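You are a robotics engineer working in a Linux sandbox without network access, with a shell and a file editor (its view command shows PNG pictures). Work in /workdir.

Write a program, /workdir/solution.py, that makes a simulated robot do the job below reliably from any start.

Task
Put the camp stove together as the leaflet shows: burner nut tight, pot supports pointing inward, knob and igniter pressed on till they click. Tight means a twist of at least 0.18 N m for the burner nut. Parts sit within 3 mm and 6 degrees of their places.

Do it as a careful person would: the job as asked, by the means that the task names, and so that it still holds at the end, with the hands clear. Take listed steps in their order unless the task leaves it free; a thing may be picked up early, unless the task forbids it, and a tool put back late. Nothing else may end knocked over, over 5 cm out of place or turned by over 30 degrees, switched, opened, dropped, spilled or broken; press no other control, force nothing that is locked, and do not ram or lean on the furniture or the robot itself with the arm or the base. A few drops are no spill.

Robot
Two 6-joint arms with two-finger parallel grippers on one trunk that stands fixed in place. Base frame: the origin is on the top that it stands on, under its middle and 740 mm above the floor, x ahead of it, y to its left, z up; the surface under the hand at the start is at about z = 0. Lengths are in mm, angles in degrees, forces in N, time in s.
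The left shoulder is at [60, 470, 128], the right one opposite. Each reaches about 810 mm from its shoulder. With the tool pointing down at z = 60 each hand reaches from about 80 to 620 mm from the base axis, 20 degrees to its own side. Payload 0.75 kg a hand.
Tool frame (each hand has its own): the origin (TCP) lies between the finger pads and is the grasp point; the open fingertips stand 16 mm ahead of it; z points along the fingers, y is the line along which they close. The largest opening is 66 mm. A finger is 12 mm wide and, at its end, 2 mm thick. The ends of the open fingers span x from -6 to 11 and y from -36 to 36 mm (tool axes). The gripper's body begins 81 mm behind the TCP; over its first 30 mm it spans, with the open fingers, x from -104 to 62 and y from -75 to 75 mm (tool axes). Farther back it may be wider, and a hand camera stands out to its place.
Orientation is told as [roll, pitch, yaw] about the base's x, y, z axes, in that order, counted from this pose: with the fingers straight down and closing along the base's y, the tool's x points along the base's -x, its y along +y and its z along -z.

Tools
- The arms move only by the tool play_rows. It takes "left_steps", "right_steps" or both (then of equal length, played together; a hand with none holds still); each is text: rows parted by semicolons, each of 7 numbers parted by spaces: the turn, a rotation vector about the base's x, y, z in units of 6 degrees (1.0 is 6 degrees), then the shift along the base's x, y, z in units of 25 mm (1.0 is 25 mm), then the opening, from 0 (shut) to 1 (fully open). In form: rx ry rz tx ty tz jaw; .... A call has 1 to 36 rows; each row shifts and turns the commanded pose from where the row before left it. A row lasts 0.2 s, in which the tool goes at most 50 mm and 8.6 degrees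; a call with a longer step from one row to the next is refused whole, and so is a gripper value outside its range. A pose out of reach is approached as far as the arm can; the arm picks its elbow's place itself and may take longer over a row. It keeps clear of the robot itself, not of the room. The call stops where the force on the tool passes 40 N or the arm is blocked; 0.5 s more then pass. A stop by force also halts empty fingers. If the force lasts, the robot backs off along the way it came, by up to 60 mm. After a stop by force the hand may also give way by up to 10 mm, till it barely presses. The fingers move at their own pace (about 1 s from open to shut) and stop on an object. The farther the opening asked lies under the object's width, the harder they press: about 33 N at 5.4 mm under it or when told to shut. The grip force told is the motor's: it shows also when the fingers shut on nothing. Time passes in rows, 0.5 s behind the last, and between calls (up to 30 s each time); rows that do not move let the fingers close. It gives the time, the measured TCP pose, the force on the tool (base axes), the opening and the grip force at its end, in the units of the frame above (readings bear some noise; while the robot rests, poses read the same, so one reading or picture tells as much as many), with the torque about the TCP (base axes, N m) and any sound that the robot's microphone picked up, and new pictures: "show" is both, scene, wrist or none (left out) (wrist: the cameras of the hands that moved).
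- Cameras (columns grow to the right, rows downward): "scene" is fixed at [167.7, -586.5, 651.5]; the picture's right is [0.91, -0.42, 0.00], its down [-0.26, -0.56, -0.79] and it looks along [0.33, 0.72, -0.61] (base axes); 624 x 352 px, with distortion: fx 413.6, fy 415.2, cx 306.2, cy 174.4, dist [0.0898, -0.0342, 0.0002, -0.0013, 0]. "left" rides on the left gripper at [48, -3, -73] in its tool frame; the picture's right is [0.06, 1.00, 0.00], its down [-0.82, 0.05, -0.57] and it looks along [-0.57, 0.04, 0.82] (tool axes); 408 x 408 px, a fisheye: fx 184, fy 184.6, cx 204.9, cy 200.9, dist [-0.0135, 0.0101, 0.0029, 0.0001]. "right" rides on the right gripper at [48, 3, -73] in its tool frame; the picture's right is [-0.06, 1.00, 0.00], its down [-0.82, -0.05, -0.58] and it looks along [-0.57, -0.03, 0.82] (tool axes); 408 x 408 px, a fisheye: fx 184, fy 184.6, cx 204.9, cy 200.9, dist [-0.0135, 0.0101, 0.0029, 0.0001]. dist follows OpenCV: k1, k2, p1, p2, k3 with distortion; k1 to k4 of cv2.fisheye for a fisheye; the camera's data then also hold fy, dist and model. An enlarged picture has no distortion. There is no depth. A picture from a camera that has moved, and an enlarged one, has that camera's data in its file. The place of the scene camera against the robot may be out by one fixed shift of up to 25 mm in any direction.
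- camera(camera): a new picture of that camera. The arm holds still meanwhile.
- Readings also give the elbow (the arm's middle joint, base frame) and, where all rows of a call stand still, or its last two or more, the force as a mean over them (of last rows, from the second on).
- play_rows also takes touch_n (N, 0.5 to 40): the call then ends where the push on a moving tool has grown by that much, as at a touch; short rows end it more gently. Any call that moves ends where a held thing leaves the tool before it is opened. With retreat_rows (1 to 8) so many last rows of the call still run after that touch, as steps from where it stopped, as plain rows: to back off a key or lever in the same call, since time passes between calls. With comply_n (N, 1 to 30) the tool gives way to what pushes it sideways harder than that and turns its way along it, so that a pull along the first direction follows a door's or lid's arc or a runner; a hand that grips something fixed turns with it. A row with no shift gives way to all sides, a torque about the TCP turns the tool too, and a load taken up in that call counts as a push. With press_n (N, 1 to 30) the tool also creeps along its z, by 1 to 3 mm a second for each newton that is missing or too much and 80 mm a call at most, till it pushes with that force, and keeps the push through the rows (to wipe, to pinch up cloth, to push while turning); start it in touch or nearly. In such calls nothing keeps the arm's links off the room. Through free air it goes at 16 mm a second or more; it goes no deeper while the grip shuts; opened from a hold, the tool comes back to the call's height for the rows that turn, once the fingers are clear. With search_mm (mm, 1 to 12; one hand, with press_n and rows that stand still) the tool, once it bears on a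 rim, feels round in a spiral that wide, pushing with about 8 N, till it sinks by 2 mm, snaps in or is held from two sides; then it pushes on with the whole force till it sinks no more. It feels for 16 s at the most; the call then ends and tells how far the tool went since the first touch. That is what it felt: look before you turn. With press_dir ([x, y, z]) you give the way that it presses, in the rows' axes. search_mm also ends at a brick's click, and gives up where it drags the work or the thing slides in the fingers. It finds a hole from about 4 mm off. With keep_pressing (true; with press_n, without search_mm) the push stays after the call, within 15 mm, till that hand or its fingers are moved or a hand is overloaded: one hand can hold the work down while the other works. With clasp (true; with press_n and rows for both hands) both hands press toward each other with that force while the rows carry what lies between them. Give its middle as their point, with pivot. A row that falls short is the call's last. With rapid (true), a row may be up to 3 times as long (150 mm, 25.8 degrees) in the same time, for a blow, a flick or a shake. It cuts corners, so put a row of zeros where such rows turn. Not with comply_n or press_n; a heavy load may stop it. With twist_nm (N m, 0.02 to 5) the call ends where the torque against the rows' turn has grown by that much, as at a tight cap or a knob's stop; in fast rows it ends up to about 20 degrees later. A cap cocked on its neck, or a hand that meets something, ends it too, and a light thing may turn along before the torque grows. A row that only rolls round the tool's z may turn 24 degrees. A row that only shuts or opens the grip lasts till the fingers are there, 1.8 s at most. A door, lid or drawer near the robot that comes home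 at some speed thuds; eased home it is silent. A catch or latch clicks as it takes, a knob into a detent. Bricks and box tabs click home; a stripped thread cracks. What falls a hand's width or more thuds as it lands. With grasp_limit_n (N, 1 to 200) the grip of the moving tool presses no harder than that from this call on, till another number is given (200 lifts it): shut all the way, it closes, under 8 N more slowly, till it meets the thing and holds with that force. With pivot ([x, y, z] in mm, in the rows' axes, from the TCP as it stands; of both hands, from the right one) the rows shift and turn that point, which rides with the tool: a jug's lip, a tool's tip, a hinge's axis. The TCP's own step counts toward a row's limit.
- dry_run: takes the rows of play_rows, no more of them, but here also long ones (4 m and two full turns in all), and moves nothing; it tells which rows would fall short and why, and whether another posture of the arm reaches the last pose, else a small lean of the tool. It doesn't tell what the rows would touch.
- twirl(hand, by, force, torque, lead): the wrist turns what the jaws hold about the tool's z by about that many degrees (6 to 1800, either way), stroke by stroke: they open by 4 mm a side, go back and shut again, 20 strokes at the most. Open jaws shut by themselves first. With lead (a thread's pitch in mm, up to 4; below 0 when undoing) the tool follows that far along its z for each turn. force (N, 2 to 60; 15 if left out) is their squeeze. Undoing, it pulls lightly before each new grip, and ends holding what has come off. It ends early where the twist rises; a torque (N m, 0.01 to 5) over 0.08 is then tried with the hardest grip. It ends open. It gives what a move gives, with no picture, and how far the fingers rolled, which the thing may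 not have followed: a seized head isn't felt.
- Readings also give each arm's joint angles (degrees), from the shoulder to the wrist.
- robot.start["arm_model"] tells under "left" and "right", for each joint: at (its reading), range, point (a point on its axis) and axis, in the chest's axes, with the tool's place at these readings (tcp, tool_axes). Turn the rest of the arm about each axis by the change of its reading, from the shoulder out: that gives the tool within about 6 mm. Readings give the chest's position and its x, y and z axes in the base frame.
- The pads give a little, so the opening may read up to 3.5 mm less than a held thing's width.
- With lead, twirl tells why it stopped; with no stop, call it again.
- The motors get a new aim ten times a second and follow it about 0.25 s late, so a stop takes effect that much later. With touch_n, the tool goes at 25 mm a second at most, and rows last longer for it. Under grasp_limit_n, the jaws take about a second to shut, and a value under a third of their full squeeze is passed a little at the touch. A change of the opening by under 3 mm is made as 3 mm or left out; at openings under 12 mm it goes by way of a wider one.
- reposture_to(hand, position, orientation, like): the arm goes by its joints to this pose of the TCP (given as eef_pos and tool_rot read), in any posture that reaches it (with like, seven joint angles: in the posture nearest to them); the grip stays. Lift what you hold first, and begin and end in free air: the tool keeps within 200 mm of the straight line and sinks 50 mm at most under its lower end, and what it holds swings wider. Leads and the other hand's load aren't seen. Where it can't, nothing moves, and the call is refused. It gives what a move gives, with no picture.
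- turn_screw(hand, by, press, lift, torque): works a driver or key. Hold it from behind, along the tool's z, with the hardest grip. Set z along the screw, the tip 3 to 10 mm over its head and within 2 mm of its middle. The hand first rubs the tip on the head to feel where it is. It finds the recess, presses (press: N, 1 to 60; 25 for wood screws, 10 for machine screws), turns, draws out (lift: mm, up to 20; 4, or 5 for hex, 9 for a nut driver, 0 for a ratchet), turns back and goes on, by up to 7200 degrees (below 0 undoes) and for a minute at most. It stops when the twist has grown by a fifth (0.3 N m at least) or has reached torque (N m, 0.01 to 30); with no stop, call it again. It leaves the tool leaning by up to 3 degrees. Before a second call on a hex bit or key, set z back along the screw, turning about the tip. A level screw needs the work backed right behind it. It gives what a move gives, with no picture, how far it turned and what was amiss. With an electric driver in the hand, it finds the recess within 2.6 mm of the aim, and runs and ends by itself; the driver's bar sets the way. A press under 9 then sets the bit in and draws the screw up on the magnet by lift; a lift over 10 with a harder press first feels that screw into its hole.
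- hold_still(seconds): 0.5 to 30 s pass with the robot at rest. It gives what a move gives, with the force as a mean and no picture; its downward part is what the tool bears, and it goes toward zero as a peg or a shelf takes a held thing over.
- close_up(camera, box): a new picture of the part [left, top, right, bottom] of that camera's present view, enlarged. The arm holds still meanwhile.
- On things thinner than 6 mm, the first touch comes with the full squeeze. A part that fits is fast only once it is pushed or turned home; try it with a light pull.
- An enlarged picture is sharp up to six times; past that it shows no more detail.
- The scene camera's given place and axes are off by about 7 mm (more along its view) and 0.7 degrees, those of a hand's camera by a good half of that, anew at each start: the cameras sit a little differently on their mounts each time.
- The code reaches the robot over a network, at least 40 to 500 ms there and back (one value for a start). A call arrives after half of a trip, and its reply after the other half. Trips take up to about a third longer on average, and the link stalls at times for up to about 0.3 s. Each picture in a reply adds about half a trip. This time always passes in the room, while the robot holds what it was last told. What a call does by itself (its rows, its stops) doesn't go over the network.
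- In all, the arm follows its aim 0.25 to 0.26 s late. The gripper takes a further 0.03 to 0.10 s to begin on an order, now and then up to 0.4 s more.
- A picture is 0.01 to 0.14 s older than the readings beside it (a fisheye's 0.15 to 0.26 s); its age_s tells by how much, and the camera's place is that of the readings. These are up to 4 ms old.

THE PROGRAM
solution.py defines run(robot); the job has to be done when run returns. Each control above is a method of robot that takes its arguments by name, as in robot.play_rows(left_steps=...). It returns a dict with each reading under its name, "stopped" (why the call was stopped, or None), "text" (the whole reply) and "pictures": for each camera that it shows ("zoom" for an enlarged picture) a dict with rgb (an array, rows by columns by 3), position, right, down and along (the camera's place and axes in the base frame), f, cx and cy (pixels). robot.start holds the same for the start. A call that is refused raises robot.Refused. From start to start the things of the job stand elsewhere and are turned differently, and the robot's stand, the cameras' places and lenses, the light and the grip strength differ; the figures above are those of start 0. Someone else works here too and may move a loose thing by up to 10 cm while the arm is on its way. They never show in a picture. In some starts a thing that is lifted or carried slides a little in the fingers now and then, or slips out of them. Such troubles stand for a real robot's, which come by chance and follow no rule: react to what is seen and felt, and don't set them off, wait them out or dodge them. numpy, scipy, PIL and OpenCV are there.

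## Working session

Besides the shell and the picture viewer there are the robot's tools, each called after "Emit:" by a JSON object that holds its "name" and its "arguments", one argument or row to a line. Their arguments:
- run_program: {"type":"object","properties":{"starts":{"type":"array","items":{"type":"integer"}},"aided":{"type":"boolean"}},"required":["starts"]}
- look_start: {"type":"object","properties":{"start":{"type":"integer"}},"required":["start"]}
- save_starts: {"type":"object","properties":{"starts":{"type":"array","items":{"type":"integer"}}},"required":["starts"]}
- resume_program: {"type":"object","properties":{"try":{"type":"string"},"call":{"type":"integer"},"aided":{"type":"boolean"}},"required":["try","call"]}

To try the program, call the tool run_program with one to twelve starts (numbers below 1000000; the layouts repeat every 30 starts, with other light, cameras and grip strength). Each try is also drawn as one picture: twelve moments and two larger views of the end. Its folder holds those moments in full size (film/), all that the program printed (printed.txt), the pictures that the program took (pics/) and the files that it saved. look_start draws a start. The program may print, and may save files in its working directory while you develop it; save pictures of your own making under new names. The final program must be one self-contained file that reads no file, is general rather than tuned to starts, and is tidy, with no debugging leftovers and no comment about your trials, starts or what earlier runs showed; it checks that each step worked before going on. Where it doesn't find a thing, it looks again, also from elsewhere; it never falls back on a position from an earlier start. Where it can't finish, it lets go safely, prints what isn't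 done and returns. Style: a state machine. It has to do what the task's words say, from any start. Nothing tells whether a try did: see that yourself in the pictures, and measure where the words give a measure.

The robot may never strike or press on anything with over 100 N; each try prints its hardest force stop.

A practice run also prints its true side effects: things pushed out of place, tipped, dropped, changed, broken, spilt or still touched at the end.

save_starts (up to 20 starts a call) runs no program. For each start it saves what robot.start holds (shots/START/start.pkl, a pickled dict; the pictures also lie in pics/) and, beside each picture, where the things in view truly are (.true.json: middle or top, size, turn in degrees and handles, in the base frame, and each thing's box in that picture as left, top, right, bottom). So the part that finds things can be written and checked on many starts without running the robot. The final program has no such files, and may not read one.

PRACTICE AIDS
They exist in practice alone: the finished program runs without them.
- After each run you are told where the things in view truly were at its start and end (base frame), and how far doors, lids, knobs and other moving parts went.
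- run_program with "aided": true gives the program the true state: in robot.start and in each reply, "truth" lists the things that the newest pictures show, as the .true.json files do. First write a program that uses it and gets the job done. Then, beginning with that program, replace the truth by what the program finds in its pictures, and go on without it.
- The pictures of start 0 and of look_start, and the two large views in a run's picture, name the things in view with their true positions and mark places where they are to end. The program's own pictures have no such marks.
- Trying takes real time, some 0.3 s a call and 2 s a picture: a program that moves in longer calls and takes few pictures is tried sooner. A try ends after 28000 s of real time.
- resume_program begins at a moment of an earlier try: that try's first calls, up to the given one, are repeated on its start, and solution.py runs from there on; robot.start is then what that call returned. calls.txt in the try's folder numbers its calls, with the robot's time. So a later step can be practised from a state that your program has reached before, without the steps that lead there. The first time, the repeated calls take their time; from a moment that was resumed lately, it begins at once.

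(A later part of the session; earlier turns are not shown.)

View /workdir/runs/017_start6/film.png

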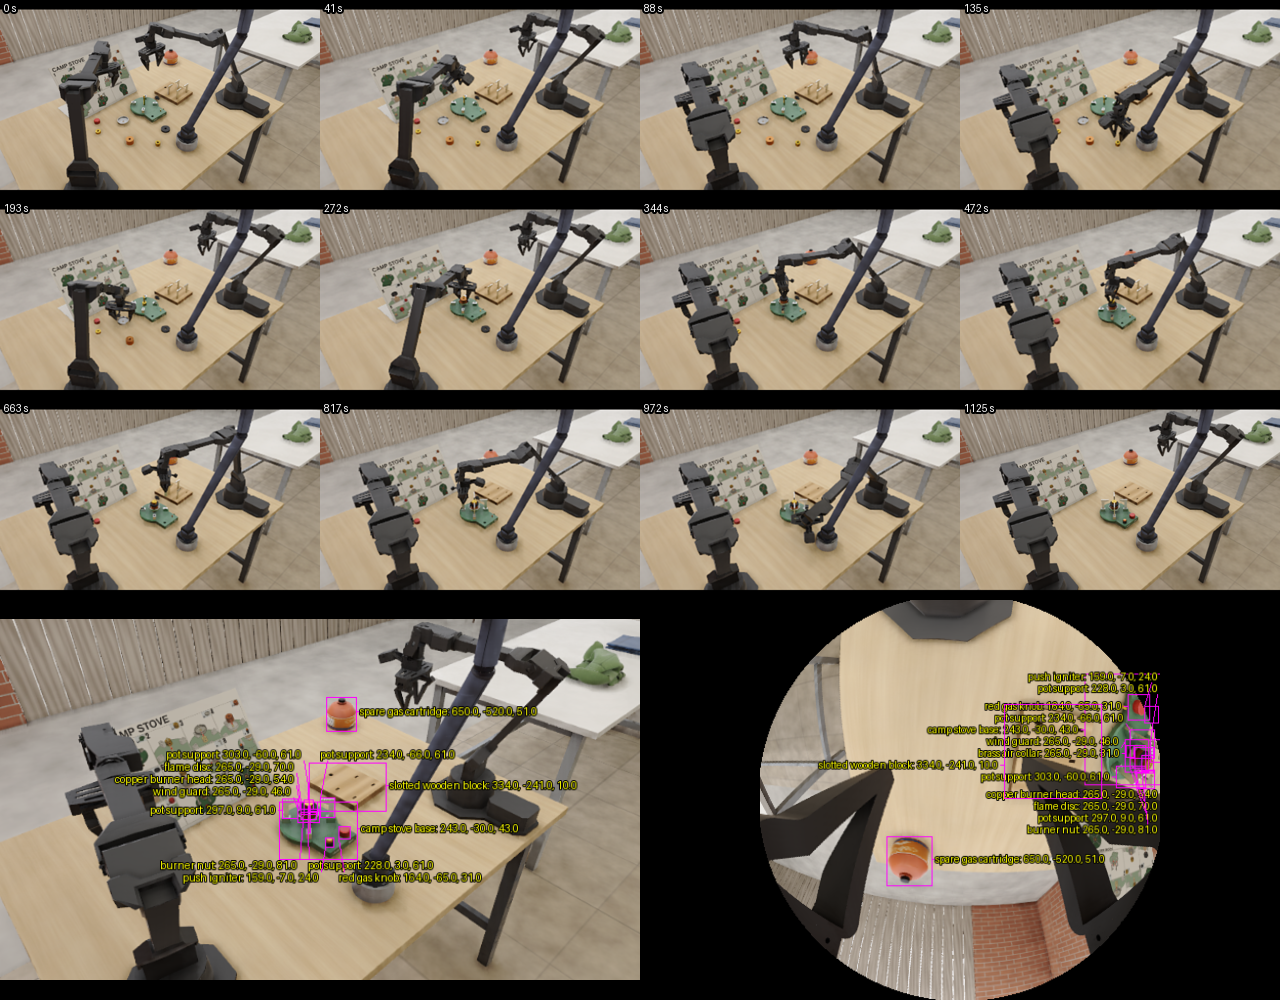

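```bash
cd /workdir && wc -l src/* && cat src/70_job.py
```

```text
  135 src/10_geometry.py
  312 src/20_shapes.py
  261 src/30_vision.py
  247 src/40_arm.py
  228 src/50_scene.py
  360 src/60_planner.py
  429 src/70_job.py
 1972 total
# ----------------------------------------------------------------- the job

TIGHT = 0.27            # N m: the twist that is asked for, and a margin for the wrist's friction
MOST_ATTEMPTS = 16      # plans for one step
MOST_ROUNDS = 5         # searches of the whole table for one thing
MOST_STROKES = 14       # of the wrist on the nut
MOST_TAPS = 15          # on a seat's mouth, with a new look after every third

# Places for looking over the table: x, y toward the arm's own side, and tilt.
LOOKOUTS = [(230, 110, -10), (340, 110, 0), (400, 110, 20), (400, 320, 20), (340, 320, 0), (230, 320, -10)]
# How they are varied from one round to the next: x, y, z and yaw.
ROUNDS = [(0, 0, 250, 0), (-50, -70, 215, 0), (-20, 70, 230, -35), (-60, 0, 280, 35), (0, -40, 190, -20)]
# Views of the stove that show an arm's errors: how much nearer, how far round, z, yaw and tilt.
CALIBRATION_VIEWS = [(110, 0, 230, 0, 0), (0, 0, 170, 0, 0), (130, 0, 150, 0, 20),
                     (0, -3, 150, 110, 0), (0, 3, 150, -110, 0)]


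class State(Enum):
    PREPARE = auto()
    PLAN = auto()
    SURVEY = auto()
    CALIBRATE = auto()
    GRIP = auto()
    LIFT = auto()
    APPROACH = auto()
    ALIGN = auto()
    TAP = auto()
    LOWER = auto()
    SET_DOWN = auto()
    DRAG = auto()
    RUN_DOWN = auto()
    REWIND = auto()
    TIGHTEN = auto()
    PRESS = auto()
    CHECK = auto()
    RECOVER = auto()
    FINISH = auto()
    DONE = auto()


class Job:
    """The state machine. Each state is a method of its name that gives the next state or raises Trouble."""

    def __init__(self, robot):
        self.link = Link(robot)
        self.arms = [Arm(self.link, side) for side in ("left", "right")]
        self.scene = Scene()
        self.planner = Planner(self.scene, self.arms)
        self.arm = self.arms[0]     # the one at work; the other one is parked
        self.prepared = self.calibrated = self.inspected = False
        self.move = None
        self.work = None            # the state that follows the grip
        self.goal = None            # the held part's pose on its seat, as the arm at work sees it
        self.attempts = self.rounds = self.taps = self.strokes = self.pulls = 0

    def run(self):
        state = State.PREPARE
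        while state is not State.DONE:
            try:
                state = getattr(self, state.name.lower())()
            except Trouble as trouble:
                print(f"{state.name.lower()}: {trouble}")
                state = {State.RECOVER: State.PLAN, State.FINISH: State.DONE}.get(state, State.RECOVER)
        undone = [part.shape.name for part in self.scene.parts if not part.home]
        print(f"Not done: {', '.join(undone)}." if undone else "The stove is put together.")

    # What several states share

    def park(self, arm, ahead=0):
        point = np.array([280 + ahead, 430 * arm.sign, 230])
        arm.follow(self.planner.route(arm, shift(*point) @ pointing_down(arm.azimuth(point))), rest=3)

    def travel(self, arm, pose):
        if arm is not self.arm:
            self.park(self.arm)
            self.arm = arm
        arm.follow(self.planner.route(arm, pose), rest=3)

    def hover(self, arm, pose):
        """Goes to the height for travel over a pose."""
        self.travel(arm, self.planner.ascent(arm, pose)[-1])

    def holds(self, piece):
        return max(piece.shape.width - 4.5, 2.0) < self.arm.width < piece.shape.width + 2

    def let_go(self, piece):
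        self.arm.relax()
        self.arm.set_jaw(opening_for(piece.shape))
        self.hover(self.arm, self.arm.pose)

    def raised(self, height):
        """The tool's pose with the held part at this height over its seat."""
        return self.goal @ shift(z=height) @ inverse(self.move.piece.place)

    def held_height(self):
        """How far the held part is above its seat."""
        part = self.move.piece
        if not self.holds(part):
            raise Trouble(f"the {part.shape.name} slipped out")
        return origin(inverse(self.goal) @ part.pose)[2]

    def see_held(self, reach):
        if not self.holds(self.move.piece) or not self.scene.see_in_hand(self.arm, self.move.piece, reach):
            raise Trouble(f"the {self.move.piece.shape.name} is not made out in the fingers")

    @staticmethod
    def vantage(arm, point, nearer, aside, height, yaw, tilt):
        """A pose for looking at a point of the table, well short of where the leaflet may stand."""
        distance = np.clip(length((point - arm.shoulder)[:2]) - nearer, 190, 530)
        outward = about_y(-max(distance - 460, 0) / 3.5)     # a leaning hand reaches farther
        pose = (standing(*arm.shoulder[:2], arm.azimuth(point) + aside) @ shift(distance, 0, height)
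                @ outward @ pointing_down(yaw, tilt))
        pose[0, 3] = min(pose[0, 3], 400)
        return pose

    def lookouts(self, wanted):
        """Arms and their poses for a search: first where the wanted things were last, then all over the table."""
        for piece in wanted:
            if piece.place is not None:
                point = origin(piece.pose)
                arm = min(self.arms, key=lambda arm: length(point - arm.shoulder) + 120 * (arm is not self.arm))
                yield arm, self.vantage(arm, point, *CALIBRATION_VIEWS[0])
        dx, dy, z, yaw = ROUNDS[self.rounds % len(ROUNDS)]
        for arm in sorted(self.arms, key=lambda arm: arm is not self.arm):
            for x, y, tilt in LOOKOUTS:
                yield arm, shift(x + dx, (y + dy) * arm.sign, z) @ pointing_down(yaw * arm.sign, tilt)

    # The states

    def prepare(self):
        """Parks the arms and finds out where their cameras sit."""
        for arm in self.arms:
            arm.jaw = OPENING
            self.park(arm, ahead=(0, 70, -70)[self.attempts % 3])
        for arm in self.arms:
            arm.find_fingers()
        self.prepared = True
        return State.PLAN

    def plan(self):
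        """Decides what comes next."""
        scene = self.scene
        self.move = self.goal = None
        self.attempts += 1
        if self.attempts > MOST_ATTEMPTS or self.rounds >= MOST_ROUNDS:
            return State.FINISH
        if not self.prepared:
            return State.PREPARE
        if not self.calibrated:
            return State.SURVEY if scene.stove.lost else State.CALIBRATE
        if scene.due() is None and not self.inspected:
            self.inspected = True
            for part in scene.parts[scene.parts.index(scene.nut):-1]:
                part.home = False
        part = scene.due()
        if part is None:
            return State.FINISH
        needed = [scene.stove, part] + [scene.block] * (part.carrier is scene.block)
        if any(piece in needed or self.rounds < 2 for piece in scene.missing()):
            return State.SURVEY
        if part.firm:
            return State.CHECK
        self.move = self.planner.next_move(part)
        if self.move is None:
            if part.loose:
                part.lose()
            raise Trouble(f"no hand can bring the {part.shape.name} home")
        if self.move.put is None:
            self.work = State.RUN_DOWN if part is scene.nut else State.PRESS
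        elif self.move.piece is scene.stove or self.move.piece.seat:
            self.work = State.DRAG
        else:
            self.work = State.LIFT
        self.taps = self.strokes = self.pulls = 0
        return State.LIFT if isinstance(self.move.piece.carrier, Arm) else State.GRIP

    def survey(self):
        """Looks over the table for what is missing; before the calibration, for the stove alone."""
        scene = self.scene

        def wanted():
            return [piece for piece in scene.missing() if self.calibrated or piece is scene.stove]

        views = []
        for arm, pose in self.lookouts(wanted()):
            if arm.slack(pose) > 0:
                self.travel(arm, pose)
                views.append(arm.look())
                for piece in wanted():
                    if piece.lost:
                        scene.seek(views[-1], piece)
            if not wanted() and not (self.calibrated and scene.leaflet.lost):
                break
        if self.calibrated and scene.leaflet.lost:
            scene.find_leaflet(views)
        self.rounds = self.rounds + 1 if wanted() else 0
        return State.PLAN

    def calibrate(self):
        """Shows each camera the stove from several sides, to learn where its arm truly is."""
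        stove = self.scene.stove
        calibration = Calibration(self.arms, stove.pose)
        for arm in self.arms:
            for index, numbers in enumerate(CALIBRATION_VIEWS):
                self.travel(arm, self.vantage(arm, origin(stove.pose), *numbers))
                spotted = self.scene.spot_stove(arm.look()) if index == 0 else None
                view, match = self.scene.sight_stove(arm, stove.pose if spotted is None else spotted)
                if match.share < GOOD_SHARE or calibration.add(view, match) > 8:
                    stove.lose()
                    raise Trouble("the stove is not where it was")
                stove.ride(None, standing(*calibration.place))
        self.calibrated = True
        return State.PLAN

    def grip(self):
        """Takes hold of the move's piece, looking at it from above and again from close by."""
        piece, stance = self.move.piece, self.move.take
        arm, hold = stance.arm, stance.spin @ inverse(stance.grip.held)
        arm.jaw = OPENING
        self.hover(arm, stance.tool)
        pose = self.scene.locate(arm, piece, 14, swivel=8)
        arm.jaw = opening_for(piece.shape)
        self.travel(arm, shift(z=piece.shape.bite + 9) @ pose @ hold)
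        pose = self.scene.locate(arm, piece, 4, swivel=3)
        arm.glide(pose @ hold, step=5, rest=2)
        self.shut_on(piece, pose @ hold)
        if self.work is State.LIFT:
            held = inverse(arm.pose) @ pose @ stance.spin
            held[1, 3] -= carry(held, origin(inverse(stance.grip.held) @ FINGERTIPS))[1]
            piece.ride(arm, arm.pose @ held)
        return self.work

    def shut_on(self, piece, tool):
        self.arm.settle(tool, across=0.8)
        self.arm.set_jaw(0)
        if not self.holds(piece):
            raise Trouble(f"the fingers did not shut on the {piece.shape.name}")

    def lift(self):
        """Lifts the part, slowly at first, and sees how it sits in the fingers."""
        arm, part = self.move.take.arm, self.move.piece
        if arm is self.arm and origin(part.pose)[2] < 40:
            arm.glide(shift(z=24) @ arm.pose, step=4, rest=0)
        self.hover(arm, arm.pose)
        self.see_held(5)
        return State.APPROACH if self.move.seat else State.SET_DOWN

    def aim_at_seat(self, stove):
        self.goal = stove @ self.move.seat.pose @ self.move.put.spin

    def approach(self):
        """Carries the part over its seat."""
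        scene, entry = self.scene, self.move.seat.entry
        self.aim_at_seat(scene.stove.pose)
        self.hover(self.arm, self.raised(entry + 4))
        self.aim_at_seat(scene.locate(self.arm, scene.stove, 12, swivel=6))
        self.see_held(3)
        self.travel(self.arm, self.raised(entry + 9))
        return State.ALIGN

    def align(self):
        """Looks at the seat and the held part from close by."""
        self.aim_at_seat(self.scene.locate(self.arm, self.scene.stove, 4, swivel=0))
        self.see_held(3)
        return State.TAP

    def tap(self):
        """Lowers the part gently into the seat's mouth; where it meets the rim instead, it is raised again."""
        arm, part, seat = self.arm, self.move.piece, self.move.seat
        if self.taps == MOST_TAPS:
            raise Trouble(f"the {part.shape.name} does not go in")
        self.taps += 1
        arm.settle(self.raised(seat.entry + 3.5), part.place, across=0.7, height=2.0)
        for asked, needed in ((3, 1.2), (7, 4.5)):
            arm.glide(self.raised(max(seat.entry - asked, seat.perch - 1)), step=2.5, rest=2, touching=True)
            if self.held_height() > max(seat.entry - needed, seat.perch + 1.8):
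                arm.glide(self.raised(seat.entry + 4), step=3, rest=2)
                return State.TAP if self.taps % 3 else State.ALIGN
        return State.LOWER

    def lower(self):
        """Lets the part down onto its seat, and makes sure that it has not slid up in the fingers instead."""
        arm, part, seat = self.arm, self.move.piece, self.move.seat
        snaps, height = self.link.snaps, self.held_height()
        if height > seat.perch + 2:
            arm.follow(arm.line(self.raised(height), self.raised(seat.perch - 1), 5), rest=2, touching=True)
        for force in (3, 8):
            arm.press(self.raised(max(seat.perch - 1, self.held_height() - 3)), part.place, force)
            if self.held_height() < seat.perch + 2:
                break
        self.scene.see_in_hand(arm, part, 3)
        if self.held_height() > seat.entry - 1.8:
            arm.glide(self.raised(seat.entry + 9), step=3, rest=2)
            return State.ALIGN
        part.put_on(self.scene.stove, seat, seat.perch)
        part.firm = not seat.perch or self.link.snaps > snaps
        if not part.firm and part is not self.scene.nut and abs(self.move.take.grip.tilt) <= 30:
            return State.PRESS
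        self.let_go(part)
        return State.PLAN

    def set_down(self):
        """Puts the part down on a free place of the table."""
        arm, part = self.arm, self.move.piece
        target = self.move.put.tool @ self.move.take.grip.held
        tool = target @ inverse(part.place)
        self.travel(arm, shift(z=14) @ tool)
        arm.glide(shift(z=-2) @ tool, step=3, rest=2, touching=True)
        arm.press(shift(z=-2) @ tool, part.place, 2)
        part.ride(None, target @ inverse(self.move.put.spin))
        self.let_go(part)
        return State.PLAN

    def drag(self):
        """Slides the stove over the table, holding it by its post or nut."""
        arm, stove = self.arm, self.scene.stove
        start, way = arm.pose, origin(self.move.put.tool) - origin(self.move.take.tool)
        path = arm.line(start, shift(*way) @ start, 8)
        arm.follow([joints + arm.strain(joints, FINGERTIPS, 4 * unit(way)) for joints in path], rest=3, touching=True)
        stove.slide_to(shift(*origin(arm.pose) - origin(start)) @ stove.pose)
        self.let_go(self.move.piece)
        self.scene.locate(arm, stove, 10, swivel=27)
        return State.PLAN

    def run_down(self):
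        """One stroke of the wrist on the nut; it ends early where the nut comes to bear."""
        arm, nut = self.arm, self.scene.nut
        arm.press(arm.pose, FINGERTIPS, 5)
        bears = arm.roll(WIND, 10 if nut.clearance < 2.2 else 18, twist_nm=0.08)["stopped"]
        self.work = State.TIGHTEN if bears else State.RUN_DOWN
        return State.REWIND

    def rewind(self):
        """Opens, turns the wrist back and takes the nut anew."""
        arm, nut = self.arm, self.scene.nut
        self.strokes += 1
        if self.strokes > MOST_STROKES:
            raise Trouble("the burner nut does not get tight")
        arm.relax()
        arm.set_jaw(opening_for(NUT))
        arm.roll(-WIND, 22)
        self.scene.locate(arm, self.scene.stove, 4, swivel=27 if nut.clearance < 3 else 9)
        centre = origin(self.scene.locate(arm, nut, 3, swivel=0, carrier_too=False))
        self.goal = standing(*centre[:2], bearing(-arm.pose[:3, 0]), centre[2])
        self.shut_on(nut, self.goal @ inverse((PULL_GRIP if self.work is State.TIGHTEN else SPIN_GRIP).held))
        return self.work

    def tighten(self):
        """Pulls the nut tight by the wrist's torque. The hand bears down so that the stove does not turn along."""
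        arm, nut = self.arm, self.scene.nut
        arm.press(arm.pose, FINGERTIPS, min(11 + 2 * self.pulls, 17))
        self.pulls += 1
        farthest = arm.joints[5] + 32
        while arm.twist < TIGHT and arm.aim[5] < farthest:
            arm.roll(arm.aim[5] + np.clip((TIGHT - arm.twist) / 0.02, 2, 5))
        clear_of_disc = origin(inverse(self.goal) @ arm.pose @ FINGERTIPS)[2] > 1.3
        nut.firm = arm.twist >= TIGHT and clear_of_disc
        if not nut.firm:
            self.work = State.TIGHTEN if arm.twist > TIGHT / 2 else State.RUN_DOWN
            return State.REWIND
        self.let_go(nut)
        self.scene.locate(arm, self.scene.stove, 6, swivel=27)
        return State.PLAN

    def press(self):
        """Pushes a part home on its seat, harder and harder till it clicks if it is one that does."""
        arm, part = self.arm, self.move.piece
        start, snaps = arm.pose, self.link.snaps
        for force in (8, 14, 19, 24, 28, 31) if part.seat.perch else (6, 10):
            sunk = origin(arm.pose)[2] - origin(start)[2]
            if arm.press(shift(z=sunk - 1) @ start, FINGERTIPS, force)["stopped"] or self.link.snaps > snaps:
                break
        part.firm = not part.seat.perch or self.link.snaps > snaps
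        if not part.firm:
            raise Trouble(f"the {part.shape.name} did not click")
        self.let_go(part)
        return State.PLAN

    def check(self):
        """Looks whether the part that is due sits as it should."""
        part = self.scene.due()
        stances = sorted(self.planner.stances(part, part.pose, steepest=40),
                         key=lambda stance: stance.cost + stance.grip.cost + 2 * (stance.arm is not self.arm))
        if not stances:
            raise Trouble(f"no camera gets near the {part.shape.name}")
        stance = stances[2 * part.misses % len(stances)]
        stance.arm.jaw = OPENING
        self.hover(stance.arm, stance.tool)
        stove = self.scene.locate(stance.arm, self.scene.stove, 8, swivel=6)
        miss = inverse(stove @ part.seat.pose) @ self.scene.locate_on(stance.arm, part, stove)
        if length(origin(miss)[:2]) > 2.5 or origin(miss)[2] > 2.2 or lean(miss) > 5:
            part.firm = False
            raise Trouble(f"the {part.shape.name} does not sit right")
        part.home = True
        self.attempts = 0
        return State.PLAN

    def recover(self):
        """Finds out what the hand still holds. A part that is in its seat is left there."""
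        arm, move, scene = self.arm, self.move, self.scene
        if move:
            self.planner.failures.append(move.put if move.piece.carrier is arm else move.take)
        for part in scene.riders(arm):
            place = None if self.goal is None else origin(inverse(self.goal) @ part.pose)
            if place is not None and length(place[:2]) < 4 and place[2] < move.seat.entry - 3:
                part.put_on(scene.stove, move.seat, move.seat.perch)
            elif not self.holds(part):
                part.lose()
        arm.relax()
        if not scene.riders(arm) and arm.jaw == 0:
            arm.set_jaw(opening_for(move.piece.shape) if move else OPENING)
        arm.glide(self.planner.ascent(arm, arm.pose)[1], step=6, rest=0)
        self.hover(arm, arm.pose)
        return State.PLAN

    def finish(self):
        """Puts down what is still held and takes the hands clear."""
        for arm in self.arms:
            for part in self.scene.riders(arm):
                self.hover(arm, arm.pose)
                self.move = self.planner.relay(part)
                if self.move:
                    self.set_down()
        self.park(self.arm)
        return State.DONE


def run(robot):
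    Job(robot).run()
```

```bash
cd /workdir && cat src/10_geometry.py src/20_shapes.py
```

```text
"""Puts a camp stove together with two arms, guided by the hand cameras.

Lengths are in mm and angles in degrees. A pose is a 4 x 4 matrix in the robot's
base frame unless its name says otherwise.
"""
from dataclasses import dataclass, replace
from enum import Enum, IntEnum, auto
from functools import cache, cached_property
from itertools import pairwise

import cv2
import numpy as np
from scipy.ndimage import map_coordinates
from scipy.optimize import least_squares
from scipy.spatial.transform import Rotation


class Trouble(Exception):
    """A step did not work out."""


# ---------------------------------------------------------------- geometry

def shift(x=0.0, y=0.0, z=0.0):
    pose = np.eye(4)
    pose[:3, 3] = x, y, z
    return pose


def about_y(angle):
    c, s = np.cos(np.radians(angle)), np.sin(np.radians(angle))
    return np.array([[c, 0, s, 0], [0, 1, 0, 0], [-s, 0, c, 0], [0, 0, 0, 1]])


def about_z(angle):
    c, s = np.cos(np.radians(angle)), np.sin(np.radians(angle))
    return np.array([[c, -s, 0, 0], [s, c, 0, 0], [0, 0, 1, 0], [0, 0, 0, 1]])


def from_vector(vector):
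    """The pose of a rotation vector and a shift, given as six numbers."""
    pose = shift(*vector[3:])
    pose[:3, :3] = Rotation.from_rotvec(np.radians(vector[:3])).as_matrix()
    return pose


def to_vector(pose):
    return np.r_[np.degrees(Rotation.from_matrix(pose[:3, :3]).as_rotvec()), pose[:3, 3]]


def inverse(pose):
    result = np.eye(4)
    result[:3, :3] = pose[:3, :3].T
    result[:3, 3] = -pose[:3, :3].T @ pose[:3, 3]
    return result


def carry(pose, points):
    """Points of the pose's own frame, told in the frame that the pose is given in."""
    return np.asarray(points, float) @ pose[:3, :3].T + pose[:3, 3]


def origin(pose):
    return pose[:3, 3]


def length(vectors):
    return np.linalg.norm(vectors, axis=-1)


def unit(vectors):
    return vectors / np.maximum(length(vectors), 1e-9)[..., None]


def bearing(vector):
    return np.degrees(np.arctan2(vector[1], vector[0]))


def wrap(angle):
    return (angle + 180) % 360 - 180


def lean(pose):
    """How far the pose's z axis is from upright."""
    return np.degrees(np.arccos(np.clip(pose[2, 2], -1, 1)))


def angle_between(poses, pose):
    """How far each of the poses is turned against one pose."""
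    return np.degrees(np.arccos(np.clip(((poses[..., :3, :3] * pose[:3, :3]).sum((-1, -2)) - 1) / 2, -1, 1)))


def turned_about(point, rotation, pose):
    """The pose, turned by a rotation vector about a point."""
    return from_vector(np.r_[rotation, point]) @ shift(*-np.asarray(point)) @ pose


def standing(x, y, yaw=0.0, z=0.0):
    return shift(x, y, z) @ about_z(yaw)


def pointing_down(yaw, tilt=0.0):
    """A tool whose camera looks toward yaw and whose fingers are raised that way by tilt."""
    return about_z(yaw) @ about_y(180 - tilt)


# -------------------------------------------------------------- kinematics

UPPER_ARM, ELBOW_SET, FOREARM, HAND = 300.0, 60.0, 300.0, 200.0
# Narrower than the joints' ranges: a stretched arm or a straight wrist moves badly.
JOINT_LOW = np.array([-170.0, -95.0, 33.0, -150.0, 12.0, -172.0])
JOINT_HIGH = np.array([170.0, 68.0, 160.0, 150.0, 121.0, 172.0])


def forward(shoulder, q):
    return (shift(*shoulder) @ about_z(q[0]) @ about_y(q[1]) @ shift(ELBOW_SET, 0, UPPER_ARM)
            @ about_y(q[2]) @ shift(z=FOREARM)
            @ about_z(q[3]) @ about_y(q[4]) @ about_z(q[5]) @ shift(z=HAND))


def backward(shoulder, poses):
    """The joint angles of one or many tool poses, elbow up; the arm is straight if it is too far."""
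    x, y, z = np.moveaxis(poses[..., :3, 3] - HAND * poses[..., :3, 2] - shoulder, -1, 0)
    upper, kink = np.hypot(UPPER_ARM, ELBOW_SET), np.arctan2(ELBOW_SET, UPPER_ARM)
    bend = np.arccos(np.clip((x * x + y * y + z * z - upper ** 2 - FOREARM ** 2) / (2 * upper * FOREARM), -1, 1))
    turn = np.arctan2(y, x)
    rise = np.arctan2(np.hypot(x, y), z) - np.arctan2(FOREARM * np.sin(bend), upper + FOREARM * np.cos(bend))
    side = np.stack([-np.sin(turn), np.cos(turn), 0 * turn], -1)
    along = np.stack([np.cos(turn) * np.sin(rise + bend), np.sin(turn) * np.sin(rise + bend), np.cos(rise + bend)], -1)
    hand = np.stack([np.cross(side, along), side, along], -2) @ poses[..., :3, :3]
    return np.degrees(np.stack([turn, rise - kink, bend + kink, np.arctan2(hand[..., 1, 2], hand[..., 0, 2]),
                                np.arccos(np.clip(hand[..., 2, 2], -1, 1)),
                                np.arctan2(hand[..., 2, 1], -hand[..., 2, 0])], -1))


# ------------------------------------------------------------ solids and edges

@dataclass(frozen=True)
class Solid:
    """A box between two corners in its pose's frame, or the upright cylinder within that box."""
    low: np.ndarray
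    high: np.ndarray
    round: bool
    pose: np.ndarray

    def moved(self, pose):
        return replace(self, pose=pose @ self.pose)

    def distance(self, points):
        points = carry(inverse(self.pose), points)
        gaps = np.maximum(self.low - points, points - self.high)
        if self.round:
            gaps = np.stack([length(points[..., :2]) - self.high[0], gaps[..., 2]], -1)
        return length(np.maximum(gaps, 0)) + np.minimum(gaps.max(-1), 0)

    def hides(self, points, eye, margin):
        """Which points the solid, grown by the margin, hides from the eye."""
        points, eye = carry(inverse(self.pose), points), carry(inverse(self.pose), eye)
        ray = np.where(np.abs(eye - points) < 1e-6, 1e-6, eye - points)
        enter, leave = np.sort([(self.low - margin - points) / ray, (self.high + margin - points) / ray], axis=0)
        enter, leave = np.maximum(enter.max(1), 0), np.minimum(leave.min(1), 1)
        if not self.round:
            return enter < leave
        nearest = np.clip(-(points * ray)[:, :2].sum(1) / (ray[:, :2] ** 2).sum(1), enter, leave)
        return (enter < leave) & (length((points + nearest[:, None] * ray)[:, :2]) < self.high[0] + margin)


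def box(low, high):
    return Solid(np.array(low, float), np.array(high, float), False, np.eye(4))


def cylinder(radius, low, high, x=0.0, y=0.0):
    return Solid(np.array([-radius, -radius, low]), np.array([radius, radius, high]), True, shift(x, y))


def footprint(solids, height):
    """Gives a function that tells how far points of the table lie outside the solids' cut at this height."""
    return lambda points: np.min([solid.distance(points + (0, 0, height)) for solid in solids], axis=0)


def unhidden(points, eye, solids, margin):
    seen = np.ones(len(points), bool)
    for solid in solids:
        seen &= ~solid.hides(points, eye, margin)
    return seen


# What an edge's inner side has more of than its outer side, as red, green, blue.
ANY, WHITER, GREENER = np.zeros(3), np.array([0.4, 0.4, 0.8]), np.array([-1.2, 1.0, 0.2])
DARKER, YELLOWER, BLUER = np.full(3, -0.6), np.array([0.9, 0.4, 0]), np.array([-0.8, 0, 1.3])


def edge_line(start, end, count, inward=(0, 0, 0), contrast=ANY):
    """Edge samples, one to a row: place, direction, inner side and contrast."""
    start, end = np.array(start, float), np.array(end, float)
    along = 0.1 + 0.8 * (np.arange(count) + 0.5) / count
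    return np.c_[start + along[:, None] * (end - start),
                 np.tile(np.r_[unit(end - start), unit(np.array(inward, float)), contrast], (count, 1))]


def edge_arc(centre, radius, count, contrast=ANY, first=0.0, last=360.0):
    angle = np.radians(np.linspace(first, last, count, endpoint=False))
    out = np.c_[np.cos(angle), np.sin(angle), 0 * angle]
    return np.c_[centre + radius * out, np.cross([0, 0, 1], out), -out, np.tile(contrast, (count, 1))]


def edge_rectangle(half_x, half_y, counts, contrast):
    edges = []
    for s in (1, -1):
        edges.append(edge_line((-half_x, s * half_y, 0), (half_x, s * half_y, 0), counts[0], (0, -s, 0), contrast))
        edges.append(edge_line((s * half_x, -half_y, 0), (s * half_x, half_y, 0), counts[1], (-s, 0, 0), contrast))
    return np.vstack(edges)


def carry_edges(pose, edges):
    turn = pose[:3, :3].T
    return np.c_[carry(pose, edges[:, :3]), edges[:, 3:6] @ turn, edges[:, 6:9] @ turn, edges[:, 9:]]


# ---------------------------------------------------------------- the hand

# The fingertips' middle and end in the tool frame, and the widest opening.
TIP_X, TIP_Z, OPENING = 3.5, 16.0, 66.0
FINGERTIPS = shift(TIP_X, 0, TIP_Z)


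def finger_corners(width, side):
    """A finger's outline as its camera sees it, from its back over the tip to its far edge."""
    corners = np.array([(8.76, 10.8, -4), (4.97, 1.38, TIP_Z), (4.97, -0.07, TIP_Z),
                        (-4.96, -0.07, TIP_Z), (-12, 1.87, -4)])
    return (corners + (TIP_X, width / 2, 0)) * (1, side, 1)


def finger_edges(width):
    edges = []
    for side in (1, -1):
        back, outer, near, far, flank = finger_corners(width, side)
        edges += [edge_line(back, outer, 12, (0, 0, -1), DARKER), edge_line(outer, near, 2, (0, 0, -1), DARKER),
                  edge_line(near, far, 12, (0, side, 0), DARKER), edge_line(far, flank, 12, (0, side, 0), DARKER)]
    return np.vstack(edges)


def behind_fingers(points, eye, width, margin=0.012):
    """Which points, given in the tool frame, lie in line with a finger as seen from the eye."""
    rays = unit(points - eye)
    hidden = np.zeros(len(points), bool)
    for side in (1, -1):
        corners = finger_corners(width, side) - eye
        normals = unit(np.cross(corners[:-1], corners[1:]))
        normals *= np.sign(normals @ (corners[0] + corners[-1]))[:, None]
        hidden |= (rays @ normals.T > -margin).all(-1)
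    return hidden


@cache
def hand_balls(width):
    """Balls that cover the hand at an opening: their middles in the tool frame, and their radii."""
    balls = []
    for back in (0, 5, 10, 16, 23, 31, 40, 50, 61):
        balls += [(x, side * (width / 2 + out), TIP_Z - back, 0.6 + 0.09 * back)
                  for x in np.linspace(-1.5 - 0.385 * back, 8.5 + 0.35 * back, 3)
                  for out in (0, min(2 + 0.46 * back, 26)) for side in (1, -1)]
    balls += [(x, y, z, 8) for x, z in ((-18, -68), (2, -68), (22, -68), (-18, -95), (22, -95))
              for y in np.linspace(-74, 74, 11)]
    balls += [(x, y, z, 6) for x in (44, 62) for y in (-8, 8) for z in (-70, -91)]
    balls += [(x, y, z, 8) for x in np.linspace(-33, -111, 6) for y in (-21, 0, 21) for z in (-92, -133)]
    balls += [(0, 0, z, 45) for z in (-130, -165, -200)]
    balls = np.array(balls)
    return balls[:, :3], balls[:, 3]


def opening_for(shape):
    return min(OPENING, shape.width + (12 if shape.lying else 17))


@dataclass(frozen=True, eq=False)
class Grip:
    """A way to hold a thing."""
    held: np.ndarray    # the thing's pose in the tool frame
    tilt: float         # between the fingers and the thing's axis
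    cost: float


def grip_down_to(height, tilt, yaw=0.0, cost=0.0, x=TIP_X):
    """The grip whose fingertips reach down to this height, with the thing's z axis at the tool's x."""
    inset = 5.0
    height += inset * (abs(np.cos(np.radians(tilt))) + abs(np.sin(np.radians(tilt))))
    return Grip(inverse(shift(z=height) @ pointing_down(yaw, tilt) @ shift(-x, 0, inset - TIP_Z)), tilt, cost)


# --------------------------------------------------------------- the things

class Colour(IntEnum):
    WOOD = 0
    DARK = 1
    GREY = 2
    BRASS = 3
    COPPER = 4
    RED = 5
    GREEN = 6
    HIDDEN = 7


ANY_SPIN = np.array([about_z(angle) for angle in range(0, 360, 10)])
TILTS = {0: 0.0, 10: 0.15, 20: 0.4, 30: 0.9, 40: 1.8, -15: 0.8}     # and what each costs


class Turned:
    """A round part. Its frame has the origin at the middle of its foot and z along its axis."""
    spins = ANY_SPIN

    def __init__(self, name, cylinders, circles, paint, bite, tilts=TILTS):
        """Takes its cylinders (radius, from z, to z), the circles that show as edges (radius, z), the
        colours that show on circles (colour, radius, z), and how far below its top the fingertips reach."""
        self.name, self.cylinders, self.circles, self.paint, self.bite = name, cylinders, circles, paint, bite
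        self.solids = [cylinder(*sizes) for sizes in cylinders]
        self.radius = max(radius for radius, _, _ in cylinders)
        self.height = max(high for _, _, high in cylinders)
        self.width = 2 * self.radius
        self.colour = paint[0][0]
        self.grips = [grip_down_to(self.height - bite, tilt, cost=cost) for tilt, cost in tilts.items()]
        self.landmarks = np.vstack([edge_arc((0, 0, z), self.radius, 8)[:, :3] for z in (0, self.height)])
        # How it rests on the table: a slim part on its side, another on its foot.
        self.lying = self.height > self.width
        self.rest = shift(z=self.radius) @ about_y(90) @ shift(z=-self.height / 2) if self.lying else np.eye(4)

    def edges(self, eye):
        """The edges that are seen from the eye, in the thing's frame."""
        edges = [edge_arc((0, 0, z), radius, int(14 + 2 * radius)) for radius, z in self.circles]
        for radius, low, high in self.cylinders:
            spread = np.degrees(np.arccos(min(1.0, radius / max(length(eye[:2]), 1e-6))))
            if spread > 30:
                for side in (1, -1):
                    x, y, _ = carry(about_z(bearing(eye) + side * spread), (radius, 0, 0))
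                    edges.append(edge_line((x, y, low), (x, y, high), int(2 + (high - low) / 2.5)))
        edges = np.vstack(edges)
        return edges[unhidden(edges[:, :3], eye, self.solids, -0.15)]


class Support:
    """A pot support. Its frame has the origin under its leg and its arm along -x."""
    name, width, radius, bite, lying = "pot support", 5.0, 30.0, 48.0, False
    rest, spins = np.eye(4), np.eye(4)[None]
    solids = [box((-7, -2.5, 0), (7, 2.5, 72)), box((-30, -2.5, 58), (10, 2.5, 72))]
    landmarks = np.array([(7, 0, 0), (-7, 0, 0), (10, 0, 74), (-30, 0, 74)], float)
    # Held low, it does not swing in the pads. The camera sees the foot only from the side without the arm.
    grips = [grip_down_to(26, tilt, yaw, cost)
             for tilt, yaw, cost in ((0, 180, 0), (15, 180, 1.5), (-15, 180, 2), (0, 0, 4), (15, 0, 4.5))]

    def edges(self, eye):
        ridge = [(9.85, 73.9)] + [(10 - 4 * k, 74 - 1.2 * (k % 2)) for k in range(1, 10)] + [(-29.85, 73.9)]
        # From afar its top mirrors the bright ceiling; in the hand, whatever is near.
        contrast, across, along = (BLUER, 2, 3) if length(eye - (0, 0, 74)) > 85 else (ANY, 5, 1)
        edges = [edge_line((x, -2, z), (x, 2, z), across) for x, z in ridge[1:-1]]
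        edges += [edge_line((x, -2.2, z), (x, 2.2, z), 8, (-x, 0, 0), contrast) for x, z in (ridge[0], ridge[-1])]
        edges.append(edge_line((7, -2.2, 0), (7, 2.2, 0), 8))
        for y in (2.45, -2.45):
            edges += [edge_line((a[0], y, a[1]), (b[0], y, b[1]), along, (0, -y, 0), contrast)
                      for a, b in pairwise(ridge)]
            edges += [edge_line((7, y, 0), (7, y, 50), 16), edge_line((10, y, 66), (10, y, 74), 2)]
        edges = np.vstack(edges)
        return edges[unhidden(edges[:, :3], eye, self.solids, -0.3)]


class Stove:
    """The stove's base. Its frame has the origin under the burner post and the control tab along -y."""
    name, width, bite, lying = "stove base", 9.0, 25.0, False
    spins = ANY_SPIN
    radius, top, tab_side, tab_end, post_top = 80.0, 20.5, 52.0, 126.0, 85.0
    stem, hole = (28.0, -104.0, 34.0), (-30.0, -104.0, 20.5)
    sockets = [about_z(45 + 90 * k) @ shift(60, 0, 39) for k in range(4)]
    solids = ([cylinder(radius, 0, top), box((-tab_side, -tab_end, 0), (tab_side, 0, top)),
               cylinder(4.5, top, post_top), cylinder(3, top, stem[2], *stem[:2])]
              + [box((-12, -7, -18), (12, 7, 0)).moved(socket) for socket in sockets])
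    landmarks = np.vstack([edge_arc((0, 0, top), radius, 16)[:, :3],
                           [(x, -y, 20) for x in (-52, 0, 52, 64) for y in (90, 126)]])
    grips = [grip_down_to(height, tilt, cost=cost + extra)
             for height, extra in ((60, 0), (77, 2)) for tilt, cost in TILTS.items()]

    def edges(self, eye):
        side, end, top = self.tab_side, self.tab_end, self.top
        rim = np.vstack([edge_arc((0, 0, 16.8), self.radius, 50, GREENER, -45, 225),
                         edge_line((-side, -end, top), (side, -end, top), 18, (0, 1, 0), GREENER)]
                        + [edge_line((x, -66, top), (x, -end, top), 12, (-x, 0, 0), GREENER) for x in (side, -side)])
        wall_seen = (unit(eye - rim[:, :3]) * rim[:, 6:9]).sum(1) < 0
        rim[wall_seen, 9:] = -0.8 * DARKER
        socket = np.vstack([edge_rectangle(12, 7, (7, 4), WHITER), edge_rectangle(7.35, 2.8, (5, 2), -WHITER)])
        return np.vstack([rim, edge_arc(self.hole, 6.1, 14, DARKER), edge_arc(self.stem, 2.05, 6, YELLOWER),
                          edge_arc((0, 0, self.post_top), 3.05, 8, YELLOWER)]
                         + [carry_edges(place, socket) for place in self.sockets])


class Block:
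    """The wooden block that the supports stand in. Its frame has the origin under their middle."""
    name = "wooden block"
    solids = [box((-75, -57.5, 0), (75, 122.5, 20))]
    slots = [standing(x, y, 0 if x > 0 else 180, 6) for x in (44, -44) for y in (32.5, -32.5)]
    hole = (0, 92, 20)


class Leaflet:
    """The leaflet's stand. Its frame has the origin under the middle of its front edge and x to its back."""
    name = "leaflet"
    solids = [box((0, -210, -9), (193, 210, 4)), box((-4, -215, 0), (30, 215, 310)).moved(about_y(30))]


COLLAR = Turned("air collar", [(12, 0, 18)], [(11.65, 18), (6.17, 18), (12, 0.2)], [(Colour.BRASS, 9, 18)], 13)
GUARD = Turned("wind guard", [(29, 0, 13)], [(29, 13), (27.4, 13), (29, 0)], [(Colour.GREY, 18, 13)], 10)
HEAD = Turned("burner head", [(19, 0, 23)], [(18.7, 23), (6.2, 23), (19, 0.2)], [(Colour.COPPER, 13, 23)], 10)
DISC = Turned("flame disc", [(23, 0, 9)], [(22.75, 9), (6.17, 9), (23, 0.2)], [(Colour.DARK, 15, 9)], 7.5)
NUT = Turned("burner nut", [(13, 0, 12)], [(12.65, 12), (5.55, 12), (13, 0.2)], [(Colour.BRASS, 9, 12)], 10)
KNOB = Turned("gas knob", [(15, 0, 17), (13, 17, 19)], [(13, 19), (15, 17), (15, 0)], [(Colour.RED, 9, 19)], 15)
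IGNITER = Turned("igniter", [(6, 1.5, 14), (10, 14, 27), (7, 27, 32), (6, 32, 33)],
                 [(4.5, 0), (6, 1.5), (10, 14), (10, 27), (7, 27), (7, 32), (6, 33)],
                 [(Colour.DARK, 10, 20), (Colour.DARK, 6, 6), (Colour.COPPER, 7, 30)], 16.5,
                 {**TILTS, -45: 0.0, -40: 0.3, -90: 0.0, 90: 0.0, -70: 0.4, 110: 0.4, -110: 0.8, 70: 0.8, 130: 1.5})
SUPPORT, STOVE, BLOCK, LEAFLET = Support(), Stove(), Block(), Leaflet()
SPIN_GRIP = grip_down_to(3.8, 0, x=0.0)     # holds the nut on the wrist's axis
PULL_GRIP = grip_down_to(5.5, 0)            # holds it with the pads' whole width, well clear of the disc

TABLE = box((-70, -900, -50), (900, 900, 0))
ROBOT = [cylinder(50, 0, 55), cylinder(33, 55, 105), cylinder(22, 105, 600, -8),
         cylinder(105, 0, 25, 55, 470), cylinder(105, 0, 25, 55, -470),
         cylinder(70, 25, 170, 60, 470), cylinder(70, 25, 170, 60, -470)]


@dataclass(frozen=True, eq=False)
class Seat:
    """Where a part belongs."""
    pose: np.ndarray    # in the stove's frame
    entry: float        # how far above it the part first meets the stove
    perch: float = 0.0  # how far above it the part rests till it is screwed or clicked home


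def post_seat(height, perch=0.0):
    return Seat(shift(z=height), STOVE.post_top - height, perch)


SOCKET_SEATS = [Seat(socket @ shift(z=-15), 15) for socket in STOVE.sockets]

# The leaflet's steps: each part and the seats that it may take.
STEPS = ([(COLLAR, [post_seat(22)]), (GUARD, [post_seat(40)]), (HEAD, [post_seat(43)]), (DISC, [post_seat(66)]),
          (NUT, [post_seat(75, 6.4)])] + 4 * [(SUPPORT, SOCKET_SEATS)]
         + [(IGNITER, [Seat(shift(*STOVE.hole[:2], 7.5), 13, 1.1)]),
            (KNOB, [Seat(shift(*STOVE.stem[:2], 21), 13, 1.0)])])
```

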